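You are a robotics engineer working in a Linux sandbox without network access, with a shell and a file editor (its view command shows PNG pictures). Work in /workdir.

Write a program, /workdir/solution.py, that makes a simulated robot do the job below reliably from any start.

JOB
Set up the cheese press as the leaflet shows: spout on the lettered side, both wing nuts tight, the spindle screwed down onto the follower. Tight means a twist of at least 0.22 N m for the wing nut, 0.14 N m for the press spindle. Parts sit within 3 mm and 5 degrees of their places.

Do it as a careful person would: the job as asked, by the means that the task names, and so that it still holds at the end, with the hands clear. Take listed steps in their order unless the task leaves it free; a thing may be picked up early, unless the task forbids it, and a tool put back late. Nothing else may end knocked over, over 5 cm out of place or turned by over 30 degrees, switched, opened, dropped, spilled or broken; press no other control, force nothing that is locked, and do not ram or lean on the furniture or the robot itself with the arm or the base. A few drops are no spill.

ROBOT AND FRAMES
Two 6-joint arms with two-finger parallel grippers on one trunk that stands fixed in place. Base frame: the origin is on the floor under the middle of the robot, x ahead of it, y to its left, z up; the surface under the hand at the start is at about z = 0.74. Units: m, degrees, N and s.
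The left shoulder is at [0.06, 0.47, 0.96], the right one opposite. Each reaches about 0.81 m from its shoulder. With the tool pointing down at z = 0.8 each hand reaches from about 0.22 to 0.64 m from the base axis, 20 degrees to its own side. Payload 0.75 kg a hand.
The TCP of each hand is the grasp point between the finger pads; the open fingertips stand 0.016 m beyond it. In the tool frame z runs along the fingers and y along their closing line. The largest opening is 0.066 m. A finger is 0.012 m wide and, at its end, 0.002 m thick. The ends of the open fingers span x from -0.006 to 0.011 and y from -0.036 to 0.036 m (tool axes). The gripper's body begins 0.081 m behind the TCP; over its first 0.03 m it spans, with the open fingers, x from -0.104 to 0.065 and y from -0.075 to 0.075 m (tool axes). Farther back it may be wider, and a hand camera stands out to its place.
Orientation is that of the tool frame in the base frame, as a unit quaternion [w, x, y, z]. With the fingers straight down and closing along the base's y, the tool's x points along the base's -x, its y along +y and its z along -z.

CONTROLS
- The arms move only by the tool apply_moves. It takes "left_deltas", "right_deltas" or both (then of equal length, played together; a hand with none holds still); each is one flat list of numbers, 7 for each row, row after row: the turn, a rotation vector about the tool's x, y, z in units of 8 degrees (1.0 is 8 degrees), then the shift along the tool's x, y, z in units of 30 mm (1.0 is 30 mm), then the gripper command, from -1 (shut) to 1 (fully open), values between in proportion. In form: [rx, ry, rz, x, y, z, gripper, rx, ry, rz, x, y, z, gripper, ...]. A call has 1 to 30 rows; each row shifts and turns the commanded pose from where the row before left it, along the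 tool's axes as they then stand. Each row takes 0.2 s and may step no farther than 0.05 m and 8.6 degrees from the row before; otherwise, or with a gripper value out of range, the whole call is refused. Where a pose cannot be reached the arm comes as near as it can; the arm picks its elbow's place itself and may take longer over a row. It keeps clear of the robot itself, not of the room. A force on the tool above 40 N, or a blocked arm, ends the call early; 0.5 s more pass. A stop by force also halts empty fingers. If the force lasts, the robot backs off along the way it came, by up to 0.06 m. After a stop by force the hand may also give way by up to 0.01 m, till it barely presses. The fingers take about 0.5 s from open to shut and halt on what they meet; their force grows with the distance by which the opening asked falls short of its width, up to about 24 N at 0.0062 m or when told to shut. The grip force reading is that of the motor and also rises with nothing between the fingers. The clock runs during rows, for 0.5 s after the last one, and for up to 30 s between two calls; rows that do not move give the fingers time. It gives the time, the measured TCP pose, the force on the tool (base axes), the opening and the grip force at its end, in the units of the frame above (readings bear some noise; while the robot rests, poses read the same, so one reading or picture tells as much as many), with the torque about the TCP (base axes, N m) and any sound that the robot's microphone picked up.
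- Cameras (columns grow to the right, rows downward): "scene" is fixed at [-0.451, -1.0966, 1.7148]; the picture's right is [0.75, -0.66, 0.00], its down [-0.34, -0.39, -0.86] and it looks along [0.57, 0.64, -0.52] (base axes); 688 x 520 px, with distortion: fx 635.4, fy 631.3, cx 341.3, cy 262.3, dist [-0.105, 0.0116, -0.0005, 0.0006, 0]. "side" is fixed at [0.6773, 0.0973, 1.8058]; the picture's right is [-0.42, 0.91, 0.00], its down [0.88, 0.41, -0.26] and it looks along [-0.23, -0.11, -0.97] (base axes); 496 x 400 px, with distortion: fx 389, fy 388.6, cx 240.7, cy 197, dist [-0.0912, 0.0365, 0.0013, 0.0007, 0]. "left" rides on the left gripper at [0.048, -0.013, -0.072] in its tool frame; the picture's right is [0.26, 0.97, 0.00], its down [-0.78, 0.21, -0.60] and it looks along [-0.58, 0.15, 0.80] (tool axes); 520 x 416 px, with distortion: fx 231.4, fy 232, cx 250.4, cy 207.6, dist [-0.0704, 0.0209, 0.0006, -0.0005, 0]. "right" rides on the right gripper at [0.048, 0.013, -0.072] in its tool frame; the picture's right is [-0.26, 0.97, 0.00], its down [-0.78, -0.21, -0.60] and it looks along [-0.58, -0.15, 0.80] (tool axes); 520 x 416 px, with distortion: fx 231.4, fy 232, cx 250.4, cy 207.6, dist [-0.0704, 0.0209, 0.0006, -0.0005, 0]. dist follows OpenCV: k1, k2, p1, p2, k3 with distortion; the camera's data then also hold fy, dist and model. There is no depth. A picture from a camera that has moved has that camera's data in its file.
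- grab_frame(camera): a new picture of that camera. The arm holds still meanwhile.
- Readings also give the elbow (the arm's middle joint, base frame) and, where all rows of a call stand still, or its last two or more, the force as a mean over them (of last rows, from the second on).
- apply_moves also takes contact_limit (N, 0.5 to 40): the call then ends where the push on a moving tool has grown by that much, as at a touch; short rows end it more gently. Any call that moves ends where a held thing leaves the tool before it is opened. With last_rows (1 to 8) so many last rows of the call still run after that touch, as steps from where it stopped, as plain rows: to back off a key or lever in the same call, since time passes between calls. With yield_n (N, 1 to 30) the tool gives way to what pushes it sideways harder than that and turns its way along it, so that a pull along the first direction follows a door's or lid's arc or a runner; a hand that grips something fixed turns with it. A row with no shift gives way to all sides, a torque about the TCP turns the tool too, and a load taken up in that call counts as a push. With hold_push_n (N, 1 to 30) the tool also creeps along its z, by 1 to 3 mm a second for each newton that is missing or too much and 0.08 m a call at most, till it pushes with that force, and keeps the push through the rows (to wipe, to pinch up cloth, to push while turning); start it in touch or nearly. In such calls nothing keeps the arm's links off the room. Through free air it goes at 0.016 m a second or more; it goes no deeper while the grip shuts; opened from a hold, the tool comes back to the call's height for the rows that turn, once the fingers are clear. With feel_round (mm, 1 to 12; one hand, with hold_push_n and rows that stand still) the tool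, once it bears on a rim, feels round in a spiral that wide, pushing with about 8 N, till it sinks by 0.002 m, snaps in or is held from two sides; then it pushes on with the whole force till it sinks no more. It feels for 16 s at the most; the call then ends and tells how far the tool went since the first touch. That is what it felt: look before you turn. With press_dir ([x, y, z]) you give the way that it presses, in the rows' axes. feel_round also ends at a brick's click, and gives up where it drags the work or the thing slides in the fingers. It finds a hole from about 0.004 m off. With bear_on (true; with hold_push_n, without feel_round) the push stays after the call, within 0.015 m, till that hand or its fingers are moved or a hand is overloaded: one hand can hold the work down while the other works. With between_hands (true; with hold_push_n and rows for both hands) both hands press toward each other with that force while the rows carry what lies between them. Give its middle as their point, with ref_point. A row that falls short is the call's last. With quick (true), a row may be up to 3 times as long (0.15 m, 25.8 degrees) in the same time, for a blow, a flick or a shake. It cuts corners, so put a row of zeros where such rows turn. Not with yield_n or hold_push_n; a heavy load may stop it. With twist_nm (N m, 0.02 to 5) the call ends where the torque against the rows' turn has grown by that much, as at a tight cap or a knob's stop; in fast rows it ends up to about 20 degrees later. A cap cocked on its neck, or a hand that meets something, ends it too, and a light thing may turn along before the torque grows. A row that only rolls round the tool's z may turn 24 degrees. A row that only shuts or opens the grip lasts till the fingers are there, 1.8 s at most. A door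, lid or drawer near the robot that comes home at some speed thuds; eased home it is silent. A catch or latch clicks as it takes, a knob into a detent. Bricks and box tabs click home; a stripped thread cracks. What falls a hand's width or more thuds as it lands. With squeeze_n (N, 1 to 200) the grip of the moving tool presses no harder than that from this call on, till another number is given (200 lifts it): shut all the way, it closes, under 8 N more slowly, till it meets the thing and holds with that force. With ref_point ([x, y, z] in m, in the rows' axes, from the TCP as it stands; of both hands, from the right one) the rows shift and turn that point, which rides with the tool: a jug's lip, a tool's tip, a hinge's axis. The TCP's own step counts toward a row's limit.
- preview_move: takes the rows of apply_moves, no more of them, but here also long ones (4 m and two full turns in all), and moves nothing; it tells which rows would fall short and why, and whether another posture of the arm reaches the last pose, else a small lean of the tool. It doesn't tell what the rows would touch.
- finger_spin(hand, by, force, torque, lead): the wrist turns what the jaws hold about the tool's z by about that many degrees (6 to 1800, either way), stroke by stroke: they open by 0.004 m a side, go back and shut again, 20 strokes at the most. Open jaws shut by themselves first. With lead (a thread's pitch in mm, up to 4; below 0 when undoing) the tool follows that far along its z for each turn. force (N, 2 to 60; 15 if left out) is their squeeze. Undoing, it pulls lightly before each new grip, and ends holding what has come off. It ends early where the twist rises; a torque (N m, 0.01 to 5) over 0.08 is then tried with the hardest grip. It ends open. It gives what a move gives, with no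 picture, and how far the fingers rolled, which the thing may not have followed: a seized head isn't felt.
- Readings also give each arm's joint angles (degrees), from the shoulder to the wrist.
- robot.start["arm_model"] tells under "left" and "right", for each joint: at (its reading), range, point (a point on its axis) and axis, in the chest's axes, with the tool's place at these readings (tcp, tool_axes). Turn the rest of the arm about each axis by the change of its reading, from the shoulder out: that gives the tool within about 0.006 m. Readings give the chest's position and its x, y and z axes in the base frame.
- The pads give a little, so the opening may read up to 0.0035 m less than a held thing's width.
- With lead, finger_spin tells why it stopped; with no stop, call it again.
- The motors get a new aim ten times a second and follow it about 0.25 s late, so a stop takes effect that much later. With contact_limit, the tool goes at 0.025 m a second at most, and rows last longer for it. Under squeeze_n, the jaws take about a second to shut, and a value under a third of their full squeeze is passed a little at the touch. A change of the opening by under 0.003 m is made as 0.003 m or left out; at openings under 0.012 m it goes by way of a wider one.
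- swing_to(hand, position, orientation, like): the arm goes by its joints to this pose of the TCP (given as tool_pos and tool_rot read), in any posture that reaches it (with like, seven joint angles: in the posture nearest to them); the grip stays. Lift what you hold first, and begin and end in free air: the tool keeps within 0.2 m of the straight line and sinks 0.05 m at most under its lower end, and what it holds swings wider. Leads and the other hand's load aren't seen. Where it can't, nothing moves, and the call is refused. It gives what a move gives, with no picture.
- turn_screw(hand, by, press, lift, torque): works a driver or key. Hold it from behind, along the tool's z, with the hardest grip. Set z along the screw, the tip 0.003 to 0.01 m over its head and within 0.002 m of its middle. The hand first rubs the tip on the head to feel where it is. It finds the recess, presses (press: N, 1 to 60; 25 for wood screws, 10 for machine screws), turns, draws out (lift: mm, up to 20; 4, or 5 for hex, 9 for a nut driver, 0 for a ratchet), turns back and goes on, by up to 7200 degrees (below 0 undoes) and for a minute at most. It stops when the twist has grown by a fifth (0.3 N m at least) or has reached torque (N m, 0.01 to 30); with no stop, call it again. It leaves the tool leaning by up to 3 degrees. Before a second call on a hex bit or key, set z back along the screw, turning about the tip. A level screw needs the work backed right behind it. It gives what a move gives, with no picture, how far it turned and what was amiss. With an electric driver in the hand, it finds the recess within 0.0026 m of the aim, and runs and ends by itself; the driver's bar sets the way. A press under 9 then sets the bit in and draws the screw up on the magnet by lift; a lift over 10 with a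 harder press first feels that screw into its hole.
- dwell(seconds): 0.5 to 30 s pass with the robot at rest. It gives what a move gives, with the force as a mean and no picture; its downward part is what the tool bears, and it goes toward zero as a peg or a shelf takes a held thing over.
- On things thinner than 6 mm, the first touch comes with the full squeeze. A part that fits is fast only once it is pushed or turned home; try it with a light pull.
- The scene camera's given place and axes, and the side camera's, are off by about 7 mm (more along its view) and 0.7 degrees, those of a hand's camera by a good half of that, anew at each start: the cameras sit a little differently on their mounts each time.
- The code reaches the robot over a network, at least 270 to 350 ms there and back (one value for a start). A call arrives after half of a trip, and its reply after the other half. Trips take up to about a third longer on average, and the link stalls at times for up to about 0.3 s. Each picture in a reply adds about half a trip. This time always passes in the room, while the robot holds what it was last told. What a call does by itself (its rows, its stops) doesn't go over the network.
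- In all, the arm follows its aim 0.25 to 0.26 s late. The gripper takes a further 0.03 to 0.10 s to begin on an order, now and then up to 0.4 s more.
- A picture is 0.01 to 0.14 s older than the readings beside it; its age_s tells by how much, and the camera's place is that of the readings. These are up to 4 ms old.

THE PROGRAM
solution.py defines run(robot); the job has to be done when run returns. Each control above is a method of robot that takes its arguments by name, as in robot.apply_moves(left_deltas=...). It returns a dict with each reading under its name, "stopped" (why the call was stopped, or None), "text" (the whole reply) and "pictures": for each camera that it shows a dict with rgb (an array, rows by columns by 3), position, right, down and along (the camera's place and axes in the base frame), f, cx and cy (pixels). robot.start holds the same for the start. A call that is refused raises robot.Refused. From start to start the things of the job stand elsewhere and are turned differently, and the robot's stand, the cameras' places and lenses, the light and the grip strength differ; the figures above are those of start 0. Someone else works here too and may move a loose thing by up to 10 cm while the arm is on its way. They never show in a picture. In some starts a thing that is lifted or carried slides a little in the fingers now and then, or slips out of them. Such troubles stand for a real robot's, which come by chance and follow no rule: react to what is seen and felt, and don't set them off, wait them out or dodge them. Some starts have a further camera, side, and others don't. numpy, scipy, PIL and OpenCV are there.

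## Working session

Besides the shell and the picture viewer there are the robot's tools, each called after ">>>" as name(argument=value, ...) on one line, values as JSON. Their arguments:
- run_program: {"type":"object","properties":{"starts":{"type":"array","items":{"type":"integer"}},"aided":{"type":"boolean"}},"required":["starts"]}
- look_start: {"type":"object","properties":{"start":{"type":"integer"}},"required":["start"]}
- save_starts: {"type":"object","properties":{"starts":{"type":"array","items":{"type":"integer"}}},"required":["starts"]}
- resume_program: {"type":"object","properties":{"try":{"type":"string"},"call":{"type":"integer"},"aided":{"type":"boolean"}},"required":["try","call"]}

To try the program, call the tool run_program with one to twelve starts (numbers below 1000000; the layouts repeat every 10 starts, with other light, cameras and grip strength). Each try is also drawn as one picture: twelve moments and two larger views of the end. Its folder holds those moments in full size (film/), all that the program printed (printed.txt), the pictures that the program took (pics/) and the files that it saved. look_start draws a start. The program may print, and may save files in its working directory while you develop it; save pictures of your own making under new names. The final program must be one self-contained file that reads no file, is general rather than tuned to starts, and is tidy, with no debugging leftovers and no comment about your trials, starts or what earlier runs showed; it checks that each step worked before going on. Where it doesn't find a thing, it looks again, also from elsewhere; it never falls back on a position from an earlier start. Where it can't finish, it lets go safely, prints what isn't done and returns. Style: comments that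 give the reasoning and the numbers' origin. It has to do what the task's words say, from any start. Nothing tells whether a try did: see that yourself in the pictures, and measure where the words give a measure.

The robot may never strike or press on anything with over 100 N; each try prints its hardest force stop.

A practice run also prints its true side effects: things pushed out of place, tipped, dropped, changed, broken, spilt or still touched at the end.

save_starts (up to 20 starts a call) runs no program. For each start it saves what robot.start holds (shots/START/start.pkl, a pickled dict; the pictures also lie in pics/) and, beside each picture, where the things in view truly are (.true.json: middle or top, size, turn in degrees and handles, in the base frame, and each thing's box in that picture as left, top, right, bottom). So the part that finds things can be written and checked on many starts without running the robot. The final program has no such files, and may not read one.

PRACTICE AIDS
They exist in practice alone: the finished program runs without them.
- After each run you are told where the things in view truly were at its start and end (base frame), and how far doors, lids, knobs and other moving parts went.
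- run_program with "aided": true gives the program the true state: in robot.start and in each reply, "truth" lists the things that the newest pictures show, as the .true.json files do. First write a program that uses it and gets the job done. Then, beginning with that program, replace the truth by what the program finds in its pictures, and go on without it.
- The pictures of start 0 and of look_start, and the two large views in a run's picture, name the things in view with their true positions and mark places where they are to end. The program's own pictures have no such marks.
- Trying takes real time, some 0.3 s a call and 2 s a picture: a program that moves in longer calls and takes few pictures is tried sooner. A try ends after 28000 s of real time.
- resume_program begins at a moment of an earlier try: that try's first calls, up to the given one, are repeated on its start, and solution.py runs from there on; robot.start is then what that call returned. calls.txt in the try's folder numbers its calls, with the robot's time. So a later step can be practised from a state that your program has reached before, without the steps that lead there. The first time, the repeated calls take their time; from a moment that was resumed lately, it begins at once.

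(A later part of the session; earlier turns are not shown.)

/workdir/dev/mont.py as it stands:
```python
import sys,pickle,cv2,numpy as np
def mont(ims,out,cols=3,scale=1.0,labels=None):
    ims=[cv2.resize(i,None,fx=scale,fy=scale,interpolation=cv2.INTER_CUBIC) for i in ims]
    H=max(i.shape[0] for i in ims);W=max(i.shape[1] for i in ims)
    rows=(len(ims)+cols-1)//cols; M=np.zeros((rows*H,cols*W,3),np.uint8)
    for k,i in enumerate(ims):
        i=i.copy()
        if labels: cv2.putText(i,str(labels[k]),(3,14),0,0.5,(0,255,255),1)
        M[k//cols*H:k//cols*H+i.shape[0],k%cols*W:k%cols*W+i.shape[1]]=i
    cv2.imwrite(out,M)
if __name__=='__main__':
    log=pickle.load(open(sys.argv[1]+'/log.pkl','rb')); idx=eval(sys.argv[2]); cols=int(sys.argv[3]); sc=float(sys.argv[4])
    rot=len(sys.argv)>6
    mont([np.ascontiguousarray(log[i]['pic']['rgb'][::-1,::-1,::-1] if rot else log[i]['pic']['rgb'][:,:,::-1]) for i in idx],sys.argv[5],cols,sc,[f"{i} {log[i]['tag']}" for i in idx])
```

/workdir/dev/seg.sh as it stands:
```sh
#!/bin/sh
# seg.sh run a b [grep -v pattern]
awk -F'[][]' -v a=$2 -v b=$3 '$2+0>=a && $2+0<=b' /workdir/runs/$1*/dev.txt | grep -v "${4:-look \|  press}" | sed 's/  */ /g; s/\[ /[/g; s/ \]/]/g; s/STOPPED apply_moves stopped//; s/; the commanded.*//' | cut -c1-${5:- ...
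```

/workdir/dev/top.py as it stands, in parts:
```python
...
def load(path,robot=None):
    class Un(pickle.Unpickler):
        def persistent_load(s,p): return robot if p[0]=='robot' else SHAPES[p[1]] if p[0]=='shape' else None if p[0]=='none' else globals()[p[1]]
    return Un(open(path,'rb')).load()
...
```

```bash
cd /workdir; python3 - <<'E'
import pickle,numpy as np
L=pickle.load(open('runs/024_start54/log.pkl','rb'))
last=None
for i in range(1050,len(L)):
    for t in L[i][2].get('truth') or []:
        if 'base' in t['name'] or 'press' in t['name'] and 'spindle' not in t['name']:
            s=(t['name'],t['centre'],t['yaw'])
            if s!=last: print(i+1,s);last=s
E
sh dev/seg.sh 024_start54 1330 1410 | head -70; cat dev/top.py; cat dev/devlib.py | head -60
```

```text
1051 ('cheese press base', [0.349, -0.059, 0.843], 151.0)
1051 ('press washer', [0.266, -0.013, 0.922], -9.0)
1051 ('press washer', [0.433, -0.104, 0.922], -14.0)
1051 ('press parts board', [0.528, -0.3, 0.762], -90.0)
1052 ('cheese press base', [0.349, -0.059, 0.843], 151.0)
1052 ('press washer', [0.266, -0.012, 0.922], -9.0)
1052 ('press washer', [0.433, -0.104, 0.922], -14.0)
1052 ('press parts board', [0.528, -0.3, 0.762], -90.0)
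1053 ('cheese press base', [0.349, -0.059, 0.843], 151.0)
1053 ('press washer', [0.266, -0.013, 0.922], -9.0)
1053 ('press washer', [0.433, -0.104, 0.922], -14.0)
1053 ('press parts board', [0.528, -0.3, 0.762], -90.0)
1054 ('cheese press base', [0.349, -0.059, 0.843], 151.0)
1054 ('press washer', [0.266, -0.013, 0.922], -9.0)
1054 ('press washer', [0.433, -0.104, 0.922], -14.0)
1055 ('cheese press base', [0.349, -0.059, 0.843], 151.0)
1055 ('press washer', [0.266, -0.013, 0.922], -9.0)
1055 ('press washer', [0.433, -0.104, 0.922], -14.0)
1056 ('cheese press base', [0.349, -0.059, 0.843], 151.0)
1056 ('press washer', [0.266, -0.013, 0.922], -9.0)
1056 ('press washer', [0.433, -0.104, 0.922], -14.0)
1057 ('cheese press base', [0.349, -0.059, 0.843], 151.0)
1057 ('press washer', [0.266, -0.013, 0.922], -9.0)
1057 ('press washer', [0.433, -0.104, 0.922], -14.0)
1058 ('cheese press base', [0.349, -0.059, 0.843], 151.0)
1058 ('press washer', [0.266, -0.013, 0.922], -9.0)
1058 ('press washer', [0.433, -0.104, 0.922], -14.0)
1059 ('cheese press base', [0.349, -0.059, 0.843], 151.0)
1059 ('press washer', [0.266, -0.013, 0.922], -9.0)
1059 ('press washer', [0.433, -0.104, 0.922], -14.0)
1060 ('cheese press base', [0.349, -0.059, 0.843], 151.0)
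1060 ('press washer', [0.266, -0.013, 0.922], -9.0)
1060 ('press washer', [0.433, -0.104, 0.922], -14.0)
1060 ('press parts board', [0.528, -0.3, 0.762], -90.0)
1061 ('cheese press base', [0.349, -0.059, 0.843], 151.0)
1061 ('press washer', [0.266, -0.013, 0.922], -9.0)
1061 ('press washer', [0.433, -0.104, 0.922], -14.0)
1061 ('press parts board', [0.528, -0.3, 0.762], -90.0)
1062 ('cheese press base', [0.349, -0.059, 0.843], 151.0)
1062 ('press washer', [0.266, -0.013, 0.922], -9.0)
1062 ('press washer', [0.433, -0.104, 0.922], -14.0)
1062 ('press parts board', [0.528, -0.3, 0.762], -90.0)
1063 ('cheese press base', [0.349, -0.059, 0.843], 151.0)
1063 ('press washer', [0.266, -0.013, 0.922], -9.0)
1063 ('press washer', [0.433, -0.104, 0.922], -14.0)
1063 ('press parts board', [0.528, -0.3, 0.762], -90.0)
1064 ('cheese press base', [0.349, -0.059, 0.843], 151.0)
1064 ('press washer', [0.266, -0.013, 0.922], -9.0)
1064 ('press washer', [0.433, -0.104, 0.922], -14.0)
1064 ('press parts board', [0.528, -0.3, 0.762], -90.0)
1065 ('cheese press base', [0.349, -0.059, 0.843], 151.0)
1065 ('press washer', [0.266, -0.013, 0.922], -9.0)
1065 ('press washer', [0.433, -0.104, 0.922], -14.0)
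1065 ('press parts board', [0.528, -0.3, 0.762], -90.0)
1066 ('cheese press base', [0.349, -0.059, 0.843], 151.0)
1066 ('press washer', [0.266, -0.013, 0.922], -9.0)
1066 ('press washer', [0.433, -0.104, 0.922], -14.0)
1066 ('press parts board', [0.528, -0.3, 0.762], -90.0)
1067 ('cheese press base', [0.349, -0.059, 0.843], 151.0)
1067 ('press washer', [0.266, -0.013, 0.922], -9.0)
1067 ('press washer', [0.433, -0.104, 0.922], -14.0)
1067 ('press parts board', [0.528, -0.3, 0.762], -90.0)
1068 ('cheese press base', [0.349, -0.059, 0.843], 151.0)
1068 ('press washer', [0.266, -0.013, 0.922], -9.0)
1068 ('press washer', [0.433, -0.104, 0.922], -14.0)
1068 ('press parts board', [0.528, -0.3, 0.762], -90.0)
1069 ('cheese press base', [0.349, -0.059, 0.843], 151.0)
1069 ('press washer', [0.266, -0.013, 0.922], -9.0)
1069 ('press washer', [0.433, -0.104, 0.922], -14.0)
1069 ('press parts board', [0.528, -0.3, 0.762], -90.0)
1070 ('cheese press base', [0.349, -0.059, 0.843], 151.0)
1070 ('press washer', [0.266, -0.013, 0.922], -9.0)
1070 ('press washer', [0.433, -0.104, 0.922], -14.0)
1070 ('press parts board', [0.528, -0.3, 0.762], -90.0)
1071 ('cheese press base', [0.349, -0.059, 0.843], 151.0)
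1071 ('press washer', [0.266, -0.013, 0.922], -9.0)
1071 ('press washer', [0.433, -0.104, 0.922], -14.0)
1071 ('press parts board', [0.528, -0.3, 0.762], -90.0)
1072 ('cheese press base', [0.349, -0.059, 0.843], 151.0)
1072 ('press washer', [0.266, -0.013, 0.922], -9.0)
1072 ('press washer', [0.433, -0.104, 0.922], -14.0)
1072 ('press parts board', [0.528, -0.3, 0.762], -90.0)
1073 ('cheese press base', [0.349, -0.059, 0.843], 151.0)
1073 ('press washer', [0.266, -0.013, 0.922], -9.0)
1073 ('press washer', [0.433, -0.104, 0.922], -14.0)
1073 ('press parts board', [0.528, -0.3, 0.762], -90.0)
1074 ('cheese press base', [0.349, -0.059, 0.843], 151.0)
1074 ('press washer', [0.266, -0.013, 0.922], -9.0)
1074 ('press washer', [0.433, -0.104, 0.922], -14.0)
1074 ('press parts board', [0.528, -0.3, 0.762], -90.0)
1075 ('cheese press base', [0.349, -0.059, 0.843], 151.0)
1075 ('press washer', [0.266, -0.013, 0.922], -9.0)
1075 ('press washer', [0.433, -0.104, 0.922], -14.0)
1075 ('press parts board', [0.528, -0.3, 0.762], -90.0)
1076 ('cheese press base', [0.349, -0.059, 0.843], 151.0)
1076 ('press washer', [0.266, -0.013, 0.922], -9.0)
1076 ('press washer', [0.433, -0.104, 0.922], -14.0)
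1076 ('press parts board', [0.528, -0.3, 0.762], -90.0)
1077 ('cheese press base', [0.349, -0.059, 0.843], 151.0)
1077 ('press washer', [0.266, -0.013, 0.922], -9.0)
1077 ('press washer', [0.433, -0.104, 0.922], -14.0)
1077 ('press parts board', [0.528, -0.3, 0.762], -90.0)
1078 ('cheese press base', [0.349, -0.059, 0.843], 151.0)
1078 ('press washer', [0.266, -0.013, 0.922], -9.0)
1078 ('press washer', [0.433, -0.104, 0.922], -14.0)
1078 ('press parts board', [0.528, -0.3, 0.762], -90.0)
1079 ('cheese press base', [0.349, -0.059, 0.843], 151.0)
1079 ('press washer', [0.266, -0.013, 0.922], -9.0)
1079 ('press washer', [0.433, -0.104, 0.922], -14.0)
1079 ('press parts board', [0.528, -0.3, 0.762], -90.0)
1080 ('cheese press base', [0.349, -0.059, 0.843], 151.0)
1080 ('press washer', [0.266, -0.013, 0.922], -9.0)
1080 ('press washer', [0.433, -0.104, 0.922], -14.0)
1080 ('press parts board', [0.528, -0.3, 0.762], -90.0)
1081 ('cheese press base', [0.349, -0.059, 0.843], 151.0)
1081 ('press washer', [0.266, -0.013, 0.922], -9.0)
1081 ('press washer', [0.433, -0.104, 0.922], -14.0)
1081 ('press parts board', [0.528, -0.3, 0.762], -90.0)
1082 ('cheese press base', [0.349, -0.059, 0.843], 151.0)
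1082 ('press washer', [0.266, -0.013, 0.922], -9.0)
1082 ('press washer', [0.433, -0.104, 0.922], -14.0)
1082 ('press parts board', [0.528, -0.3, 0.762], -90.0)
1083 ('cheese press base', [0.349, -0.059, 0.843], 151.0)
1083 ('press washer', [0.266, -0.013, 0.922], -9.0)
1083 ('press washer', [0.433, -0.104, 0.922], -14.0)
1083 ('press parts board', [0.528, -0.3, 0.762], -90.0)
1084 ('cheese press base', [0.349, -0.059, 0.843], 151.0)
1084 ('press washer', [0.266, -0.013, 0.922], -9.0)
1084 ('press washer', [0.433, -0.104, 0.922], -14.0)
1084 ('press parts board', [0.528, -0.3, 0.762], -90.0)
1085 ('cheese press base', [0.349, -0.059, 0.843], 151.0)
1085 ('press washer', [0.266, -0.013, 0.922], -9.0)
1085 ('press washer', [0.433, -0.104, 0.922], -14.0)
1085 ('press parts board', [0.528, -0.3, 0.762], -90.0)
1086 ('cheese press base', [0.349, -0.059, 0.843], 151.0)
1086 ('press washer', [0.266, -0.013, 0.922], -9.0)
1086 ('press washer', [0.433, -0.104, 0.922], -14.0)
1086 ('press parts board', [0.528, -0.3, 0.762], -90.0)
1087 ('cheese press base', [0.349, -0.059, 0.843], 151.0)
1087 ('press washer', [0.266, -0.013, 0.922], -9.0)
1087 ('press washer', [0.433, -0.104, 0.922], -14.0)
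1087 ('press parts board', [0.528, -0.3, 0.762], -90.0)
1088 ('cheese press base', [0.349, -0.059, 0.843], 151.0)
1088 ('press washer', [0.266, -0.013, 0.922], -9.0)
1088 ('press washer', [0.433, -0.104, 0.922], -14.0)
1088 ('press parts board', [0.528, -0.3, 0.762], -90.0)
1089 ('cheese press base', [0.349, -0.059, 0.843], 151.0)
1089 ('press washer', [0.266, -0.013, 0.922], -9.0)
1089 ('press washer', [0.433, -0.104, 0.922], -14.0)
1089 ('press parts board', [0.528, -0.3, 0.762], -90.0)
1090 ('cheese press base', [0.349, -0.059, 0.843], 151.0)
1090 ('press washer', [0.266, -0.013, 0.922], -9.0)
1090 ('press washer', [0.433, -0.104, 0.922], -14.0)
1090 ('press parts board', [0.528, -0.3, 0.762], -90.0)
1091 ('cheese press base', [0.349, -0.059, 0.843], 151.0)
1091 ('press washer', [0.266, -0.013, 0.922], -9.0)
1091 ('press washer', [0.433, -0.104, 0.922], -14.0)
1091 ('press parts board', [0.528, -0.3, 0.762], -90.0)
1092 ('cheese press base', [0.349, -0.059, 0.843], 151.0)
1092 ('press washer', [0.266, -0.013, 0.922], -9.0)
1092 ('press washer', [0.433, -0.104, 0.922], -14.0)
1092 ('press parts board', [0.528, -0.3, 0.762], -90.0)
1092 ('cheese press leaflet', [0.85, -0.068, 0.873], -86.0)
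1093 ('cheese press base', [0.349, -0.059, 0.843], 151.0)
1093 ('press washer', [0.266, -0.013, 0.922], -9.0)
1093 ('press washer', [0.433, -0.104, 0.922], -14.0)
1093 ('press parts board', [0.528, -0.3, 0.762], -90.0)
1093 ('cheese press leaflet', [0.85, -0.068, 0.873], -86.0)
1094 ('cheese press base', [0.349, -0.059, 0.843], 151.0)
1094 ('press washer', [0.266, -0.013, 0.922], -9.0)
1094 ('press washer', [0.433, -0.104, 0.922], -14.0)
1094 ('press parts board', [0.528, -0.3, 0.762], -90.0)
1094 ('cheese press leaflet', [0.85, -0.068, 0.873], -86.0)
1095 ('cheese press base', [0.349, -0.059, 0.843], 151.0)
1095 ('press washer', [0.266, -0.013, 0.922], -9.0)
1095 ('press washer', [0.433, -0.104, 0.922], -14.0)
1095 ('press parts board', [0.528, -0.3, 0.762], -90.0)
1095 ('cheese press leaflet', [0.85, -0.068, 0.873], -86.0)
1096 ('cheese press base', [0.349, -0.059, 0.843], 151.0)
1096 ('press washer', [0.266, -0.013, 0.922], -9.0)
1096 ('press washer', [0.433, -0.104, 0.922], -14.0)
1096 ('press parts board', [0.528, -0.3, 0.762], -90.0)
1096 ('cheese press leaflet', [0.85, -0.068, 0.873], -86.0)
1097 ('cheese press base', [0.349, -0.059, 0.843], 151.0)
1097 ('press washer', [0.266, -0.013, 0.922], -9.0)
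1097 ('press washer', [0.433, -0.104, 0.922], -14.0)
1097 ('press parts board', [0.528, -0.3, 0.762], -90.0)
1097 ('cheese press leaflet', [0.85, -0.068, 0.873], -86.0)
1098 ('cheese press base', [0.349, -0.059, 0.843], 151.0)
1098 ('press washer', [0.266, -0.013, 0.922], -9.0)
1098 ('press washer', [0.433, -0.104, 0.922], -14.0)
1098 ('press parts board', [0.528, -0.3, 0.762], -90.0)
1098 ('cheese press leaflet', [0.85, -0.068, 0.873], -86.0)
1099 ('cheese press base', [0.349, -0.059, 0.843], 151.0)
1099 ('press washer', [0.266, -0.013, 0.922], -9.0)
1099 ('press washer', [0.433, -0.104, 0.922], -14.0)
1099 ('press parts board', [0.528, -0.3, 0.762], -90.0)
1099 ('cheese press leaflet', [0.85, -0.068, 0.873], -86.0)
1100 ('cheese press base', [0.349, -0.059, 0.843], 151.0)
1100 ('press washer', [0.266, -0.013, 0.922], -9.0)
1100 ('press washer', [0.433, -0.104, 0.922], -14.0)
1100 ('press parts board', [0.528, -0.3, 0.762], -90.0)
1100 ('cheese press leaflet', [0.85, -0.068, 0.873], -86.0)
1101 ('cheese press base', [0.349, -0.059, 0.843], 151.0)
1101 ('press washer', [0.266, -0.013, 0.922], -9.0)
1101 ('press washer', [0.433, -0.104, 0.922], -14.0)
1101 ('press parts board', [0.528, -0.3, 0.762], -90.0)
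1101 ('cheese press leaflet', [0.85, -0.068, 0.873], -86.0)
1102 ('cheese press base', [0.349, -0.059, 0.843], 151.0)
1102 ('press washer', [0.266, -0.013, 0.922], -9.0)
1102 ('press washer', [0.433, -0.104, 0.922], -14.0)
1102 ('press parts board', [0.528, -0.3, 0.762], -90.0)
1102 ('cheese press leaflet', [0.85, -0.068, 0.873], -86.0)
1103 ('cheese press base', [0.349, -0.059, 0.843], 151.0)
1103 ('press washer', [0.266, -0.013, 0.922], -9.0)
1103 ('press washer', [0.433, -0.104, 0.922], -14.0)
1103 ('press parts board', [0.528, -0.3, 0.762], -90.0)
1103 ('cheese press leaflet', [0.85, -0.068, 0.873], -86.0)
1104 ('cheese press base', [0.349, -0.059, 0.843], 151.0)
1104 ('press washer', [0.266, -0.013, 0.922], -9.0)
1104 ('press washer', [0.433, -0.104, 0.922], -14.0)
1104 ('press parts board', [0.528, -0.3, 0.762], -90.0)
1104 ('cheese press leaflet', [0.85, -0.068, 0.873], -86.0)
1105 ('cheese press base', [0.349, -0.059, 0.843], 151.0)
1105 ('press washer', [0.266, -0.013, 0.922], -9.0)
1105 ('press washer', [0.433, -0.104, 0.922], -14.0)
1105 ('press parts board', [0.528, -0.3, 0.762], -90.0)
1105 ('cheese press leaflet', [0.85, -0.068, 0.873], -86.0)
1106 ('cheese press base', [0.349, -0.059, 0.843], 151.0)
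1106 ('press washer', [0.266, -0.013, 0.922], -9.0)
1106 ('press washer', [0.433, -0.104, 0.922], -14.0)
1106 ('press parts board', [0.528, -0.3, 0.762], -90.0)
1106 ('cheese press leaflet', [0.85, -0.068, 0.873], -86.0)
1107 ('cheese press base', [0.349, -0.059, 0.843], 151.0)
1107 ('press washer', [0.266, -0.013, 0.922], -9.0)
1107 ('press washer', [0.433, -0.104, 0.922], -14.0)
1107 ('press parts board', [0.528, -0.3, 0.762], -90.0)
1107 ('cheese press leaflet', [0.85, -0.068, 0.873], -86.0)
1108 ('cheese press base', [0.349, -0.059, 0.843], 151.0)
1108 ('press washer', [0.266, -0.013, 0.922], -9.0)
1108 ('press washer', [0.433, -0.104, 0.922], -14.0)
1108 ('press parts board', [0.528, -0.3, 0.762], -90.0)
1108 ('cheese press leaflet', [0.85, -0.068, 0.873], -86.0)
1109 ('cheese press base', [0.349, -0.059, 0.843], 151.0)
1109 ('press washer', [0.266, -0.013, 0.922], -9.0)
1109 ('press washer', [0.433, -0.104, 0.922], -14.0)
1109 ('press parts board', [0.528, -0.3, 0.762], -90.0)
1109 ('cheese press leaflet', [0.85, -0.068, 0.873], -86.0)
1110 ('cheese press base', [0.349, -0.059, 0.843], 151.0)
1110 ('press washer', [0.266, -0.013, 0.922], -9.0)
1110 ('press washer', [0.433, -0.104, 0.922], -14.0)
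1110 ('press parts board', [0.528, -0.3, 0.762], -90.0)
1110 ('cheese press leaflet', [0.85, -0.068, 0.873], -86.0)
1111 ('cheese press base', [0.349, -0.059, 0.843], 151.0)
1111 ('press washer', [0.266, -0.013, 0.922], -9.0)
1111 ('press washer', [0.433, -0.104, 0.922], -14.0)
1111 ('press parts board', [0.528, -0.3, 0.762], -90.0)
1111 ('cheese press leaflet', [0.85, -0.068, 0.873], -86.0)
1112 ('cheese press base', [0.349, -0.059, 0.843], 151.0)
1112 ('press washer', [0.266, -0.013, 0.922], -9.0)
1112 ('press washer', [0.433, -0.104, 0.922], -14.0)
1112 ('press parts board', [0.528, -0.3, 0.762], -90.0)
1112 ('cheese press leaflet', [0.85, -0.068, 0.873], -86.0)
1113 ('cheese press base', [0.349, -0.059, 0.843], 151.0)
1113 ('press washer', [0.266, -0.013, 0.922], -9.0)
1113 ('press washer', [0.433, -0.104, 0.922], -14.0)
1113 ('press parts board', [0.528, -0.3, 0.762], -90.0)
1113 ('cheese press leaflet', [0.85, -0.068, 0.873], -86.0)
1114 ('cheese press base', [0.349, -0.059, 0.843], 151.0)
1114 ('press washer', [0.266, -0.013, 0.922], -9.0)
1114 ('press washer', [0.433, -0.104, 0.922], -14.0)
1114 ('press parts board', [0.528, -0.3, 0.762], -90.0)
1114 ('cheese press leaflet', [0.85, -0.068, 0.873], -86.0)
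< truncated lines 274-1866 >
...ase', [0.348, -0.06, 0.843], 152.0)
1501 ('press washer', [0.264, -0.015, 0.921], -8.0)
1501 ('press washer', [0.432, -0.104, 0.921], -13.0)
1501 ('press parts board', [0.528, -0.3, 0.762], -90.0)
1502 ('cheese press base', [0.348, -0.06, 0.843], 152.0)
1502 ('press washer', [0.264, -0.015, 0.921], -8.0)
1502 ('press washer', [0.432, -0.104, 0.921], -13.0)
1502 ('press parts board', [0.528, -0.3, 0.762], -90.0)
1503 ('cheese press base', [0.348, -0.06, 0.843], 152.0)
1503 ('press washer', [0.264, -0.015, 0.921], -8.0)
1503 ('press washer', [0.432, -0.104, 0.921], -13.0)
1503 ('press parts board', [0.528, -0.3, 0.762], -90.0)
1504 ('cheese press base', [0.348, -0.06, 0.843], 152.0)
1504 ('press washer', [0.264, -0.015, 0.921], -8.0)
1504 ('press washer', [0.432, -0.104, 0.921], -13.0)
1504 ('press parts board', [0.528, -0.3, 0.762], -90.0)
1505 ('cheese press base', [0.348, -0.06, 0.843], 152.0)
1505 ('press washer', [0.264, -0.015, 0.921], -8.0)
1505 ('press washer', [0.432, -0.104, 0.921], -13.0)
1505 ('press parts board', [0.528, -0.3, 0.762], -90.0)
1506 ('cheese press base', [0.348, -0.06, 0.843], 152.0)
1506 ('press washer', [0.264, -0.015, 0.921], -8.0)
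1506 ('press washer', [0.432, -0.104, 0.921], -13.0)
1506 ('press parts board', [0.528, -0.3, 0.762], -90.0)
1507 ('cheese press base', [0.348, -0.06, 0.843], 152.0)
1507 ('press washer', [0.264, -0.015, 0.921], -8.0)
1507 ('press washer', [0.432, -0.104, 0.921], -13.0)
1507 ('press parts board', [0.528, -0.3, 0.762], -90.0)
1508 ('cheese press base', [0.348, -0.06, 0.843], 152.0)
1508 ('press washer', [0.264, -0.015, 0.921], -8.0)
1508 ('press washer', [0.432, -0.104, 0.921], -13.0)
1508 ('press parts board', [0.528, -0.3, 0.762], -90.0)
1509 ('cheese press base', [0.348, -0.06, 0.843], 152.0)
1509 ('press washer', [0.264, -0.015, 0.921], -8.0)
1509 ('press washer', [0.432, -0.104, 0.921], -13.0)
1509 ('press parts board', [0.528, -0.3, 0.762], -90.0)
1510 ('cheese press base', [0.348, -0.06, 0.843], 152.0)
1510 ('press washer', [0.264, -0.015, 0.921], -8.0)
1510 ('press washer', [0.432, -0.104, 0.921], -13.0)
1510 ('press parts board', [0.528, -0.3, 0.762], -90.0)
1511 ('cheese press base', [0.348, -0.06, 0.843], 152.0)
1511 ('press washer', [0.264, -0.015, 0.921], -8.0)
1511 ('press washer', [0.432, -0.104, 0.921], -13.0)
1511 ('press parts board', [0.528, -0.3, 0.762], -90.0)
1512 ('cheese press base', [0.348, -0.06, 0.843], 152.0)
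1512 ('press washer', [0.264, -0.015, 0.921], -8.0)
1512 ('press washer', [0.432, -0.104, 0.921], -13.0)
1512 ('press parts board', [0.528, -0.3, 0.762], -90.0)
1513 ('cheese press base', [0.348, -0.06, 0.843], 152.0)
1513 ('press washer', [0.264, -0.015, 0.921], -8.0)
1513 ('press washer', [0.432, -0.104, 0.921], -13.0)
1513 ('press parts board', [0.528, -0.3, 0.762], -90.0)
1514 ('cheese press base', [0.348, -0.06, 0.843], 152.0)
1514 ('press washer', [0.264, -0.015, 0.921], -8.0)
1514 ('press washer', [0.432, -0.104, 0.921], -13.0)
1514 ('press parts board', [0.528, -0.3, 0.762], -90.0)
1515 ('cheese press base', [0.348, -0.06, 0.843], 152.0)
1515 ('press washer', [0.264, -0.015, 0.921], -8.0)
1515 ('press washer', [0.432, -0.104, 0.921], -13.0)
1515 ('press parts board', [0.528, -0.3, 0.762], -90.0)
1516 ('cheese press base', [0.348, -0.06, 0.843], 152.0)
1516 ('press washer', [0.264, -0.015, 0.921], -8.0)
1516 ('press washer', [0.432, -0.104, 0.921], -13.0)
1516 ('press parts board', [0.528, -0.3, 0.762], -90.0)
1517 ('cheese press base', [0.348, -0.06, 0.843], 152.0)
1517 ('press washer', [0.264, -0.015, 0.921], -8.0)
1517 ('press washer', [0.432, -0.104, 0.921], -13.0)
1517 ('press parts board', [0.528, -0.3, 0.762], -90.0)
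1518 ('cheese press base', [0.348, -0.06, 0.843], 152.0)
1518 ('press washer', [0.264, -0.015, 0.921], -8.0)
1518 ('press washer', [0.432, -0.104, 0.921], -13.0)
1518 ('press parts board', [0.528, -0.3, 0.762], -90.0)
1519 ('cheese press base', [0.348, -0.06, 0.843], 152.0)
1519 ('press washer', [0.264, -0.015, 0.921], -8.0)
1519 ('press washer', [0.432, -0.104, 0.921], -13.0)
1519 ('press parts board', [0.528, -0.3, 0.762], -90.0)
1520 ('cheese press base', [0.348, -0.06, 0.843], 152.0)
1520 ('press washer', [0.264, -0.015, 0.921], -8.0)
1520 ('press washer', [0.432, -0.104, 0.921], -13.0)
1520 ('press parts board', [0.528, -0.3, 0.762], -90.0)
1521 ('cheese press base', [0.348, -0.06, 0.843], 152.0)
1521 ('press washer', [0.264, -0.015, 0.921], -8.0)
1521 ('press washer', [0.432, -0.104, 0.921], -13.0)
1521 ('press parts board', [0.528, -0.3, 0.762], -90.0)
1522 ('cheese press base', [0.348, -0.06, 0.843], 152.0)
1522 ('press washer', [0.264, -0.015, 0.921], -8.0)
1522 ('press washer', [0.432, -0.104, 0.921], -13.0)
1522 ('press parts board', [0.528, -0.3, 0.762], -90.0)
1523 ('cheese press base', [0.348, -0.06, 0.843], 152.0)
1523 ('press washer', [0.264, -0.015, 0.921], -8.0)
1523 ('press washer', [0.432, -0.104, 0.921], -13.0)
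1523 ('press parts board', [0.528, -0.3, 0.762], -90.0)
1524 ('cheese press base', [0.348, -0.06, 0.843], 152.0)
1524 ('press washer', [0.264, -0.015, 0.921], -8.0)
1524 ('press washer', [0.432, -0.104, 0.921], -13.0)
1524 ('press parts board', [0.528, -0.3, 0.762], -90.0)
1525 ('cheese press base', [0.348, -0.06, 0.843], 152.0)
1525 ('press washer', [0.264, -0.015, 0.921], -8.0)
1525 ('press washer', [0.432, -0.104, 0.921], -13.0)
1525 ('press parts board', [0.528, -0.3, 0.762], -90.0)
1526 ('cheese press base', [0.348, -0.06, 0.843], 152.0)
1526 ('press washer', [0.264, -0.015, 0.921], -8.0)
1526 ('press washer', [0.432, -0.104, 0.921], -13.0)
1526 ('press parts board', [0.528, -0.3, 0.762], -90.0)
1527 ('cheese press base', [0.348, -0.06, 0.843], 152.0)
1527 ('press washer', [0.264, -0.015, 0.921], -8.0)
1527 ('press washer', [0.432, -0.104, 0.921], -13.0)
1527 ('press parts board', [0.528, -0.3, 0.762], -90.0)
1528 ('cheese press base', [0.348, -0.06, 0.843], 152.0)
1528 ('press washer', [0.264, -0.015, 0.921], -8.0)
1528 ('press washer', [0.432, -0.104, 0.921], -13.0)
1528 ('press parts board', [0.528, -0.3, 0.762], -90.0)
1529 ('cheese press base', [0.348, -0.06, 0.843], 152.0)
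1529 ('press washer', [0.264, -0.015, 0.921], -8.0)
1529 ('press washer', [0.432, -0.104, 0.921], -13.0)
1529 ('press parts board', [0.528, -0.3, 0.762], -90.0)
1530 ('cheese press base', [0.348, -0.06, 0.843], 152.0)
1530 ('press washer', [0.264, -0.015, 0.921], -8.0)
1530 ('press washer', [0.432, -0.104, 0.921], -13.0)
1530 ('press parts board', [0.528, -0.3, 0.762], -90.0)
1531 ('cheese press base', [0.348, -0.06, 0.843], 152.0)
1531 ('press washer', [0.264, -0.015, 0.921], -8.0)
1531 ('press washer', [0.432, -0.104, 0.921], -13.0)
1531 ('press parts board', [0.528, -0.3, 0.762], -90.0)
1532 ('cheese press base', [0.348, -0.06, 0.843], 152.0)
1532 ('press washer', [0.264, -0.015, 0.921], -8.0)
1532 ('press washer', [0.432, -0.104, 0.921], -13.0)
1532 ('press parts board', [0.528, -0.3, 0.762], -90.0)
1533 ('cheese press base', [0.348, -0.06, 0.843], 152.0)
1533 ('press washer', [0.264, -0.015, 0.921], -8.0)
1533 ('press washer', [0.432, -0.104, 0.921], -13.0)
1533 ('press parts board', [0.528, -0.3, 0.762], -90.0)
1534 ('cheese press base', [0.348, -0.06, 0.843], 152.0)
1534 ('press washer', [0.264, -0.015, 0.921], -8.0)
1534 ('press washer', [0.432, -0.104, 0.921], -13.0)
1534 ('press parts board', [0.528, -0.3, 0.762], -90.0)
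1535 ('cheese press base', [0.348, -0.06, 0.843], 152.0)
1535 ('press washer', [0.264, -0.015, 0.921], -8.0)
1535 ('press washer', [0.432, -0.104, 0.921], -13.0)
1535 ('press parts board', [0.528, -0.3, 0.762], -90.0)
[1331] stroke 104.4 [-1.2 -1.4 0.2] 0.05 0.0224 [0.6 -3. 17.6] [TRUE [0.266, -0.013] z189-212 yaw-173 tilt0
[1337] stroke 104.6 [-1.3 -4.3 -1.5] 0.08 0.0217 [-0.1 -3.4 18.3] [TRUE [0.266, -0.013] z188-211 yaw7 tilt0
[1343] stroke 104.3 [-1.5 -0.3 -1.2] 0.04 0.022 [-0.9 -3.6 18.5] [TRUE [0.266, -0.013] z187-210 yaw-171 tilt0
[1349] stroke 104.6 [-1.5 -2. -0.4] 0.02 0.022 [-1.1 -3.5 18.4] [TRUE [0.266, -0.013] z187-210 yaw9 tilt0
[1355] stroke 104.8 [-0.1 2.4 -0.3] 0.05 0.022 [-2. -3. 18.1] [TRUE [0.266, -0.013] z186-209 yaw-174 tilt0
[1361] stroke 104.4 [1.6 2.1 2.4] 0.04 0.0224 [-0.7 -4.1 18.2] [TRUE [0.266, -0.014] z186-209 yaw10 tilt0
[1367] stroke 104.3 [1.3 1.7 0.2] 0.04 0.022 [-1. -4.1 18.5] [TRUE [0.266, -0.014] z185-208 yaw-170 tilt0
[1373] stroke 104.5 [0.7 0.3 0.] 0.04 0.022 [-0.8 -4. 18.9] [TRUE [0.266, -0.014] z184-207 yaw10 tilt0
[1379] stroke 104.7 [0.6 1.2 0.2] 0.04 0.0224 [-1.4 -4.4 18.4] [TRUE [0.266, -0.014] z184-207 yaw-170 tilt0
[1384]  in row 17 (right hand): the torque grew by the amount asked
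[1384] stroke -24.8 [-0.8 -4.1 -2.3] 0.04 0.022 [-1.6 -1.8 19.3] [TRUE [0.264, -0.015] z183-207 yaw138 tilt0
[1385] step -23.4 [0. 0.1 0.3] 0.09 0.0224
[1386] step -21.3 [0.4 -1.2 -0.5] 0.14 0.0224
[1387] step -18.8 [0.1 -1.1 0.2] 0.19 0.0224
[1388] step -16.8 [0.5 -2.8 -0.5] 0.19 0.0224
[1389] step -14.1 [-0.7 -2.7 0.7] 0.23 0.0224
[1390] step -11.9 [-0.1 -2.4 0.3] 0.22 0.0227
[1391] step -9.1 [1.2 0.3 0.3] 0.19 0.0227
[1392] step -7.0 [0.2 -1. 0.1] 0.21 0.0227
[1393] step -4.0 [-0.5 -1.1 0.] 0.23 0.0227
[1394] step -2.0 [-1.2 -2.3 -0.5] 0.22 0.0227
[1395] step 0.8 [-2.6 -6. 0.5] 0.24 0.0227
[1396] step 3.2 [0.6 0.7 -0.6] 0.24 0.0227
[1397] step 5.5 [1.2 0.1 0.1] 0.27 0.0227
[1398] step 7.7 [1.8 1.8 1.8] 0.32 0.0227
[1399] step 10.2 [2.6 1.5 1.3] 0.37 0.0227
[1404] located 0.868421052631579 [-0.3 0. 6.4] [-0.2 1.3 134.6] TRUE [0.264, -0.015] z183-206 yaw106 tilt0
[1408] at nut 183.3 [-2.7 -7.4 -3.8] 0.0658 TRUE [0.264, -0.015] z183-206 yaw106 tilt0
[1408] t 3094.8
[1408] CHECKPOINT nuts call 1408
# top.py RUN:STATE ... : plan views of saved states
from devlib import *
class Dev(Job): pass
def load(path,robot=None):
    class Un(pickle.Unpickler):
        def persistent_load(s,p): return robot if p[0]=='robot' else SHAPES[p[1]] if p[0]=='shape' else None if p[0]=='none' else globals()[p[1]]
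    return Un(open(path,'rb')).load()
def plan_view(things,tag='',extra=()):
    s=450;im=np.full((int(.8*s),int(1.4*s),3),255,np.uint8)
    px=lambda p:np.c_[(0.7-p[:,1])*s,(0.92-p[:,0])*s].round().astype(np.int32)
    for side in SHOULDER:
        for r in (.552,.59,.69): cv2.circle(im,tuple(map(int,px(SHOULDER[side][None])[0])),int(r*s),(220,220,220))
    cv2.line(im,*[tuple(map(int,q)) for q in px(np.array([[PLATFORM_EDGE,-.6],[PLATFORM_EDGE,.6]]))],(0,0,0))
    for name,pose,col in [(t.name,t.pose,(0,0,0)) for t in things]+list(extra):
        sk=place(pose,SHAPES[name].skin)[:,:2];cv2.polylines(im,[px(sk[ConvexHull(sk).vertices])],True,col)
        cv2.putText(im,name[:3],tuple(map(int,px(sk.mean(0)[None])[0]-[10,-3])),0,.35,(200,0,0))
        if name=='base': cv2.circle(im,tuple(map(int,px(place(pose,np.array([[0,-.08,0]])))[0])),3,(0,0,255),-1)
    cv2.putText(im,tag,(4,14),0,.5,(0,0,200));return im
if __name__=='__main__':
    mont([plan_view(load(glob.glob(f'/workdir/runs/{a.split(":")[0]}*/{a.split(":")[1]}.state')[0]).things,a) for a in sys.argv[1:]],'/workdir/v/top.png',3,1)
import sys,pickle,time,glob,json,os
sys.path.insert(0,'/workdir/dev')
for _f in sorted(glob.glob('/workdir/src/*.py')): exec(compile(open(_f).read(),_f,'exec'))
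exec(open('/workdir/dev/draw.py').read())
from mont import mont
np.set_printoptions(precision=4, suppress=True, linewidth=200)
def load_pic(png):
    d=json.load(open(png[:-4]+'.json')); d['rgb']=np.ascontiguousarray(cv2.imread(png)[:,:,::-1]); return d
def run_pics(run): return [f for f in sorted(glob.glob(f'/workdir/runs/{run}/pics/*.png'),key=lambda f:int(os.path.basename(f).split('_')[0])) if not os.path.basename(f).startswith('000')]
def rpose(r,h):
    M=shift(r[h+'_tool_pos']);M[:3,:3]=Rotation.from_quat(np.roll(r[h+'_tool_rot'],-1)).as_matrix();return M
def after_rows(M,d):
    out=[]
    for row in np.reshape(d,(-1,7)):
        M=M@nudged(np.eye(4),np.r_[row[3:6]*.03,np.radians(row[:3]*8)]);out.append(M)
    return out
class FakeRobot: pass
def run_truth(run):
    L=pickle.load(open(f'/workdir/runs/{run}/log.pkl','rb'));T={}
    for n,k,r in L:
        for t in r.get('truth') or []: T.setdefault((t['name'],tuple(np.round(t['centre'],2))),t)
    return list(T.values())
def snaps(run):
    run=os.path.basename(glob.glob(f'/workdir/runs/{run}*')[0]);S=pickle.load(open(f'/workdir/runs/{run}/snaps.pkl','rb'))
    F=run_pics(run);F=F[len(F)-sum(n=='grab_frame' for n,_,_ in pickle.load(open(f'/workdir/runs/{run}/log.pkl','rb'))):]
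    for k,s in enumerate(S): s['file']=F[s.get('grab',k+1)-1]
    return S
def snap_view(s):
    v=View(load_pic(s['file']),Thing('cam',None,None,s['camera']));v.cover(fingers_shape(round(s['gap'],3)),s['hand']);return v
def fit_shape(make,par,free,data,prior=spread(2,2),rounds=(4,3,3,2,2,1.5,1.5),psig=.002):
    """data: list of [view,pose,blockers]; refines the poses in place and returns the parameters"""
    par=dict(par)
    for reach in rounds:
        sh=make(**par).done();alt=[make(**{**par,k:par[k]+1e-6}).done() for k in free];n=len(free);H=np.eye(n)/psig**2;g=np.zeros(n);keep=[];Q=[]
        for d in data:
            v,M,bl=d[:3];eye=place(inv(M),v.eye);L=sh.rounded(*sh.outline(eye),eye);P,uv,nr=v.outline(sh,M,bl)
            if len(P)<10: continue
            idx=cKDTree(place(M,L)).query(P)[1];A=[]
            for a in alt:
                La=a.rounded(*a.outline(eye),eye);A.append(((v.project(place(M,La[idx]))-uv)*nr).sum(1)*1e6 if len(La)==len(L) else np.zeros(len(P)))
            A=np.array(A).T.reshape(len(P),n);B=np.einsum('ni,nij->nj',nr,v.flow(P,M[:3,3]));o,c=v.nearest_edges(uv,nr,reach)
            w=np.clip(c/.1,0,1)*(c>.03)/(1+(o/(.3*reach))**2)**2;Hb=np.linalg.inv(B.T@(B*w[:,None])+np.diag(1/prior**2));C=B.T@(A*w[:,None]);gb=B.T@(w*o)
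            H+=A.T@(A*w[:,None])-C.T@Hb@C;g+=A.T@(w*o)-C.T@Hb@gb;keep.append((d,Hb,C,gb));Q.append(np.mean((abs(o)<1)&(c>.03)))
        st=np.linalg.solve(H,g) if n else np.zeros(0)
        for k,x in zip(free,st): par[k]+=x
        for d,Hb,C,gb in keep: d[1]=nudged(d[1],Hb@(gb-C@st))
    print({k:round(float(par[k]),5) for k in free},'sd',np.sqrt(np.diag(np.linalg.inv(H))).round(5),'Q',np.round(Q,2));return par
def show(data,sh,out,cols=3,s=3,size=(600,460)):
    ims=[]
    for d in data:
        v,M,bl=d[:3];im=cv2.resize(np.clip(v.image[:,:,::-1]*1.3,0,255).astype(np.uint8),None,fx=s,fy=s,interpolation=cv2.INTER_CUBIC);P,uv,nr=v.outline(sh,M,bl)
        if not len(P): continue
        o,c=v.nearest_edges(uv,nr,2)
        for p,ok in zip(uv,(abs(o)<1)&(c>.03)): cv2.circle(im,tuple(((p+.5)*s*16-8).round().astype(int)),20,(0,255,0) if ok else (0,0,255),-1,cv2.LINE_AA,4)
        ims.append(cv2.getRectSubPix(im,size,tuple(np.clip(np.median(uv,0)*s,np.array(size)/2,np.array(im.shape[1::-1])-np.array(size)/2))))
    mont(ims,out,cols)
def gather(kind,runs,make,every=1,minq=.5,minp=40,test=lambda s,t:True):
    data=[]
    for run in runs:
        for s in snaps(run)[::every]:
```

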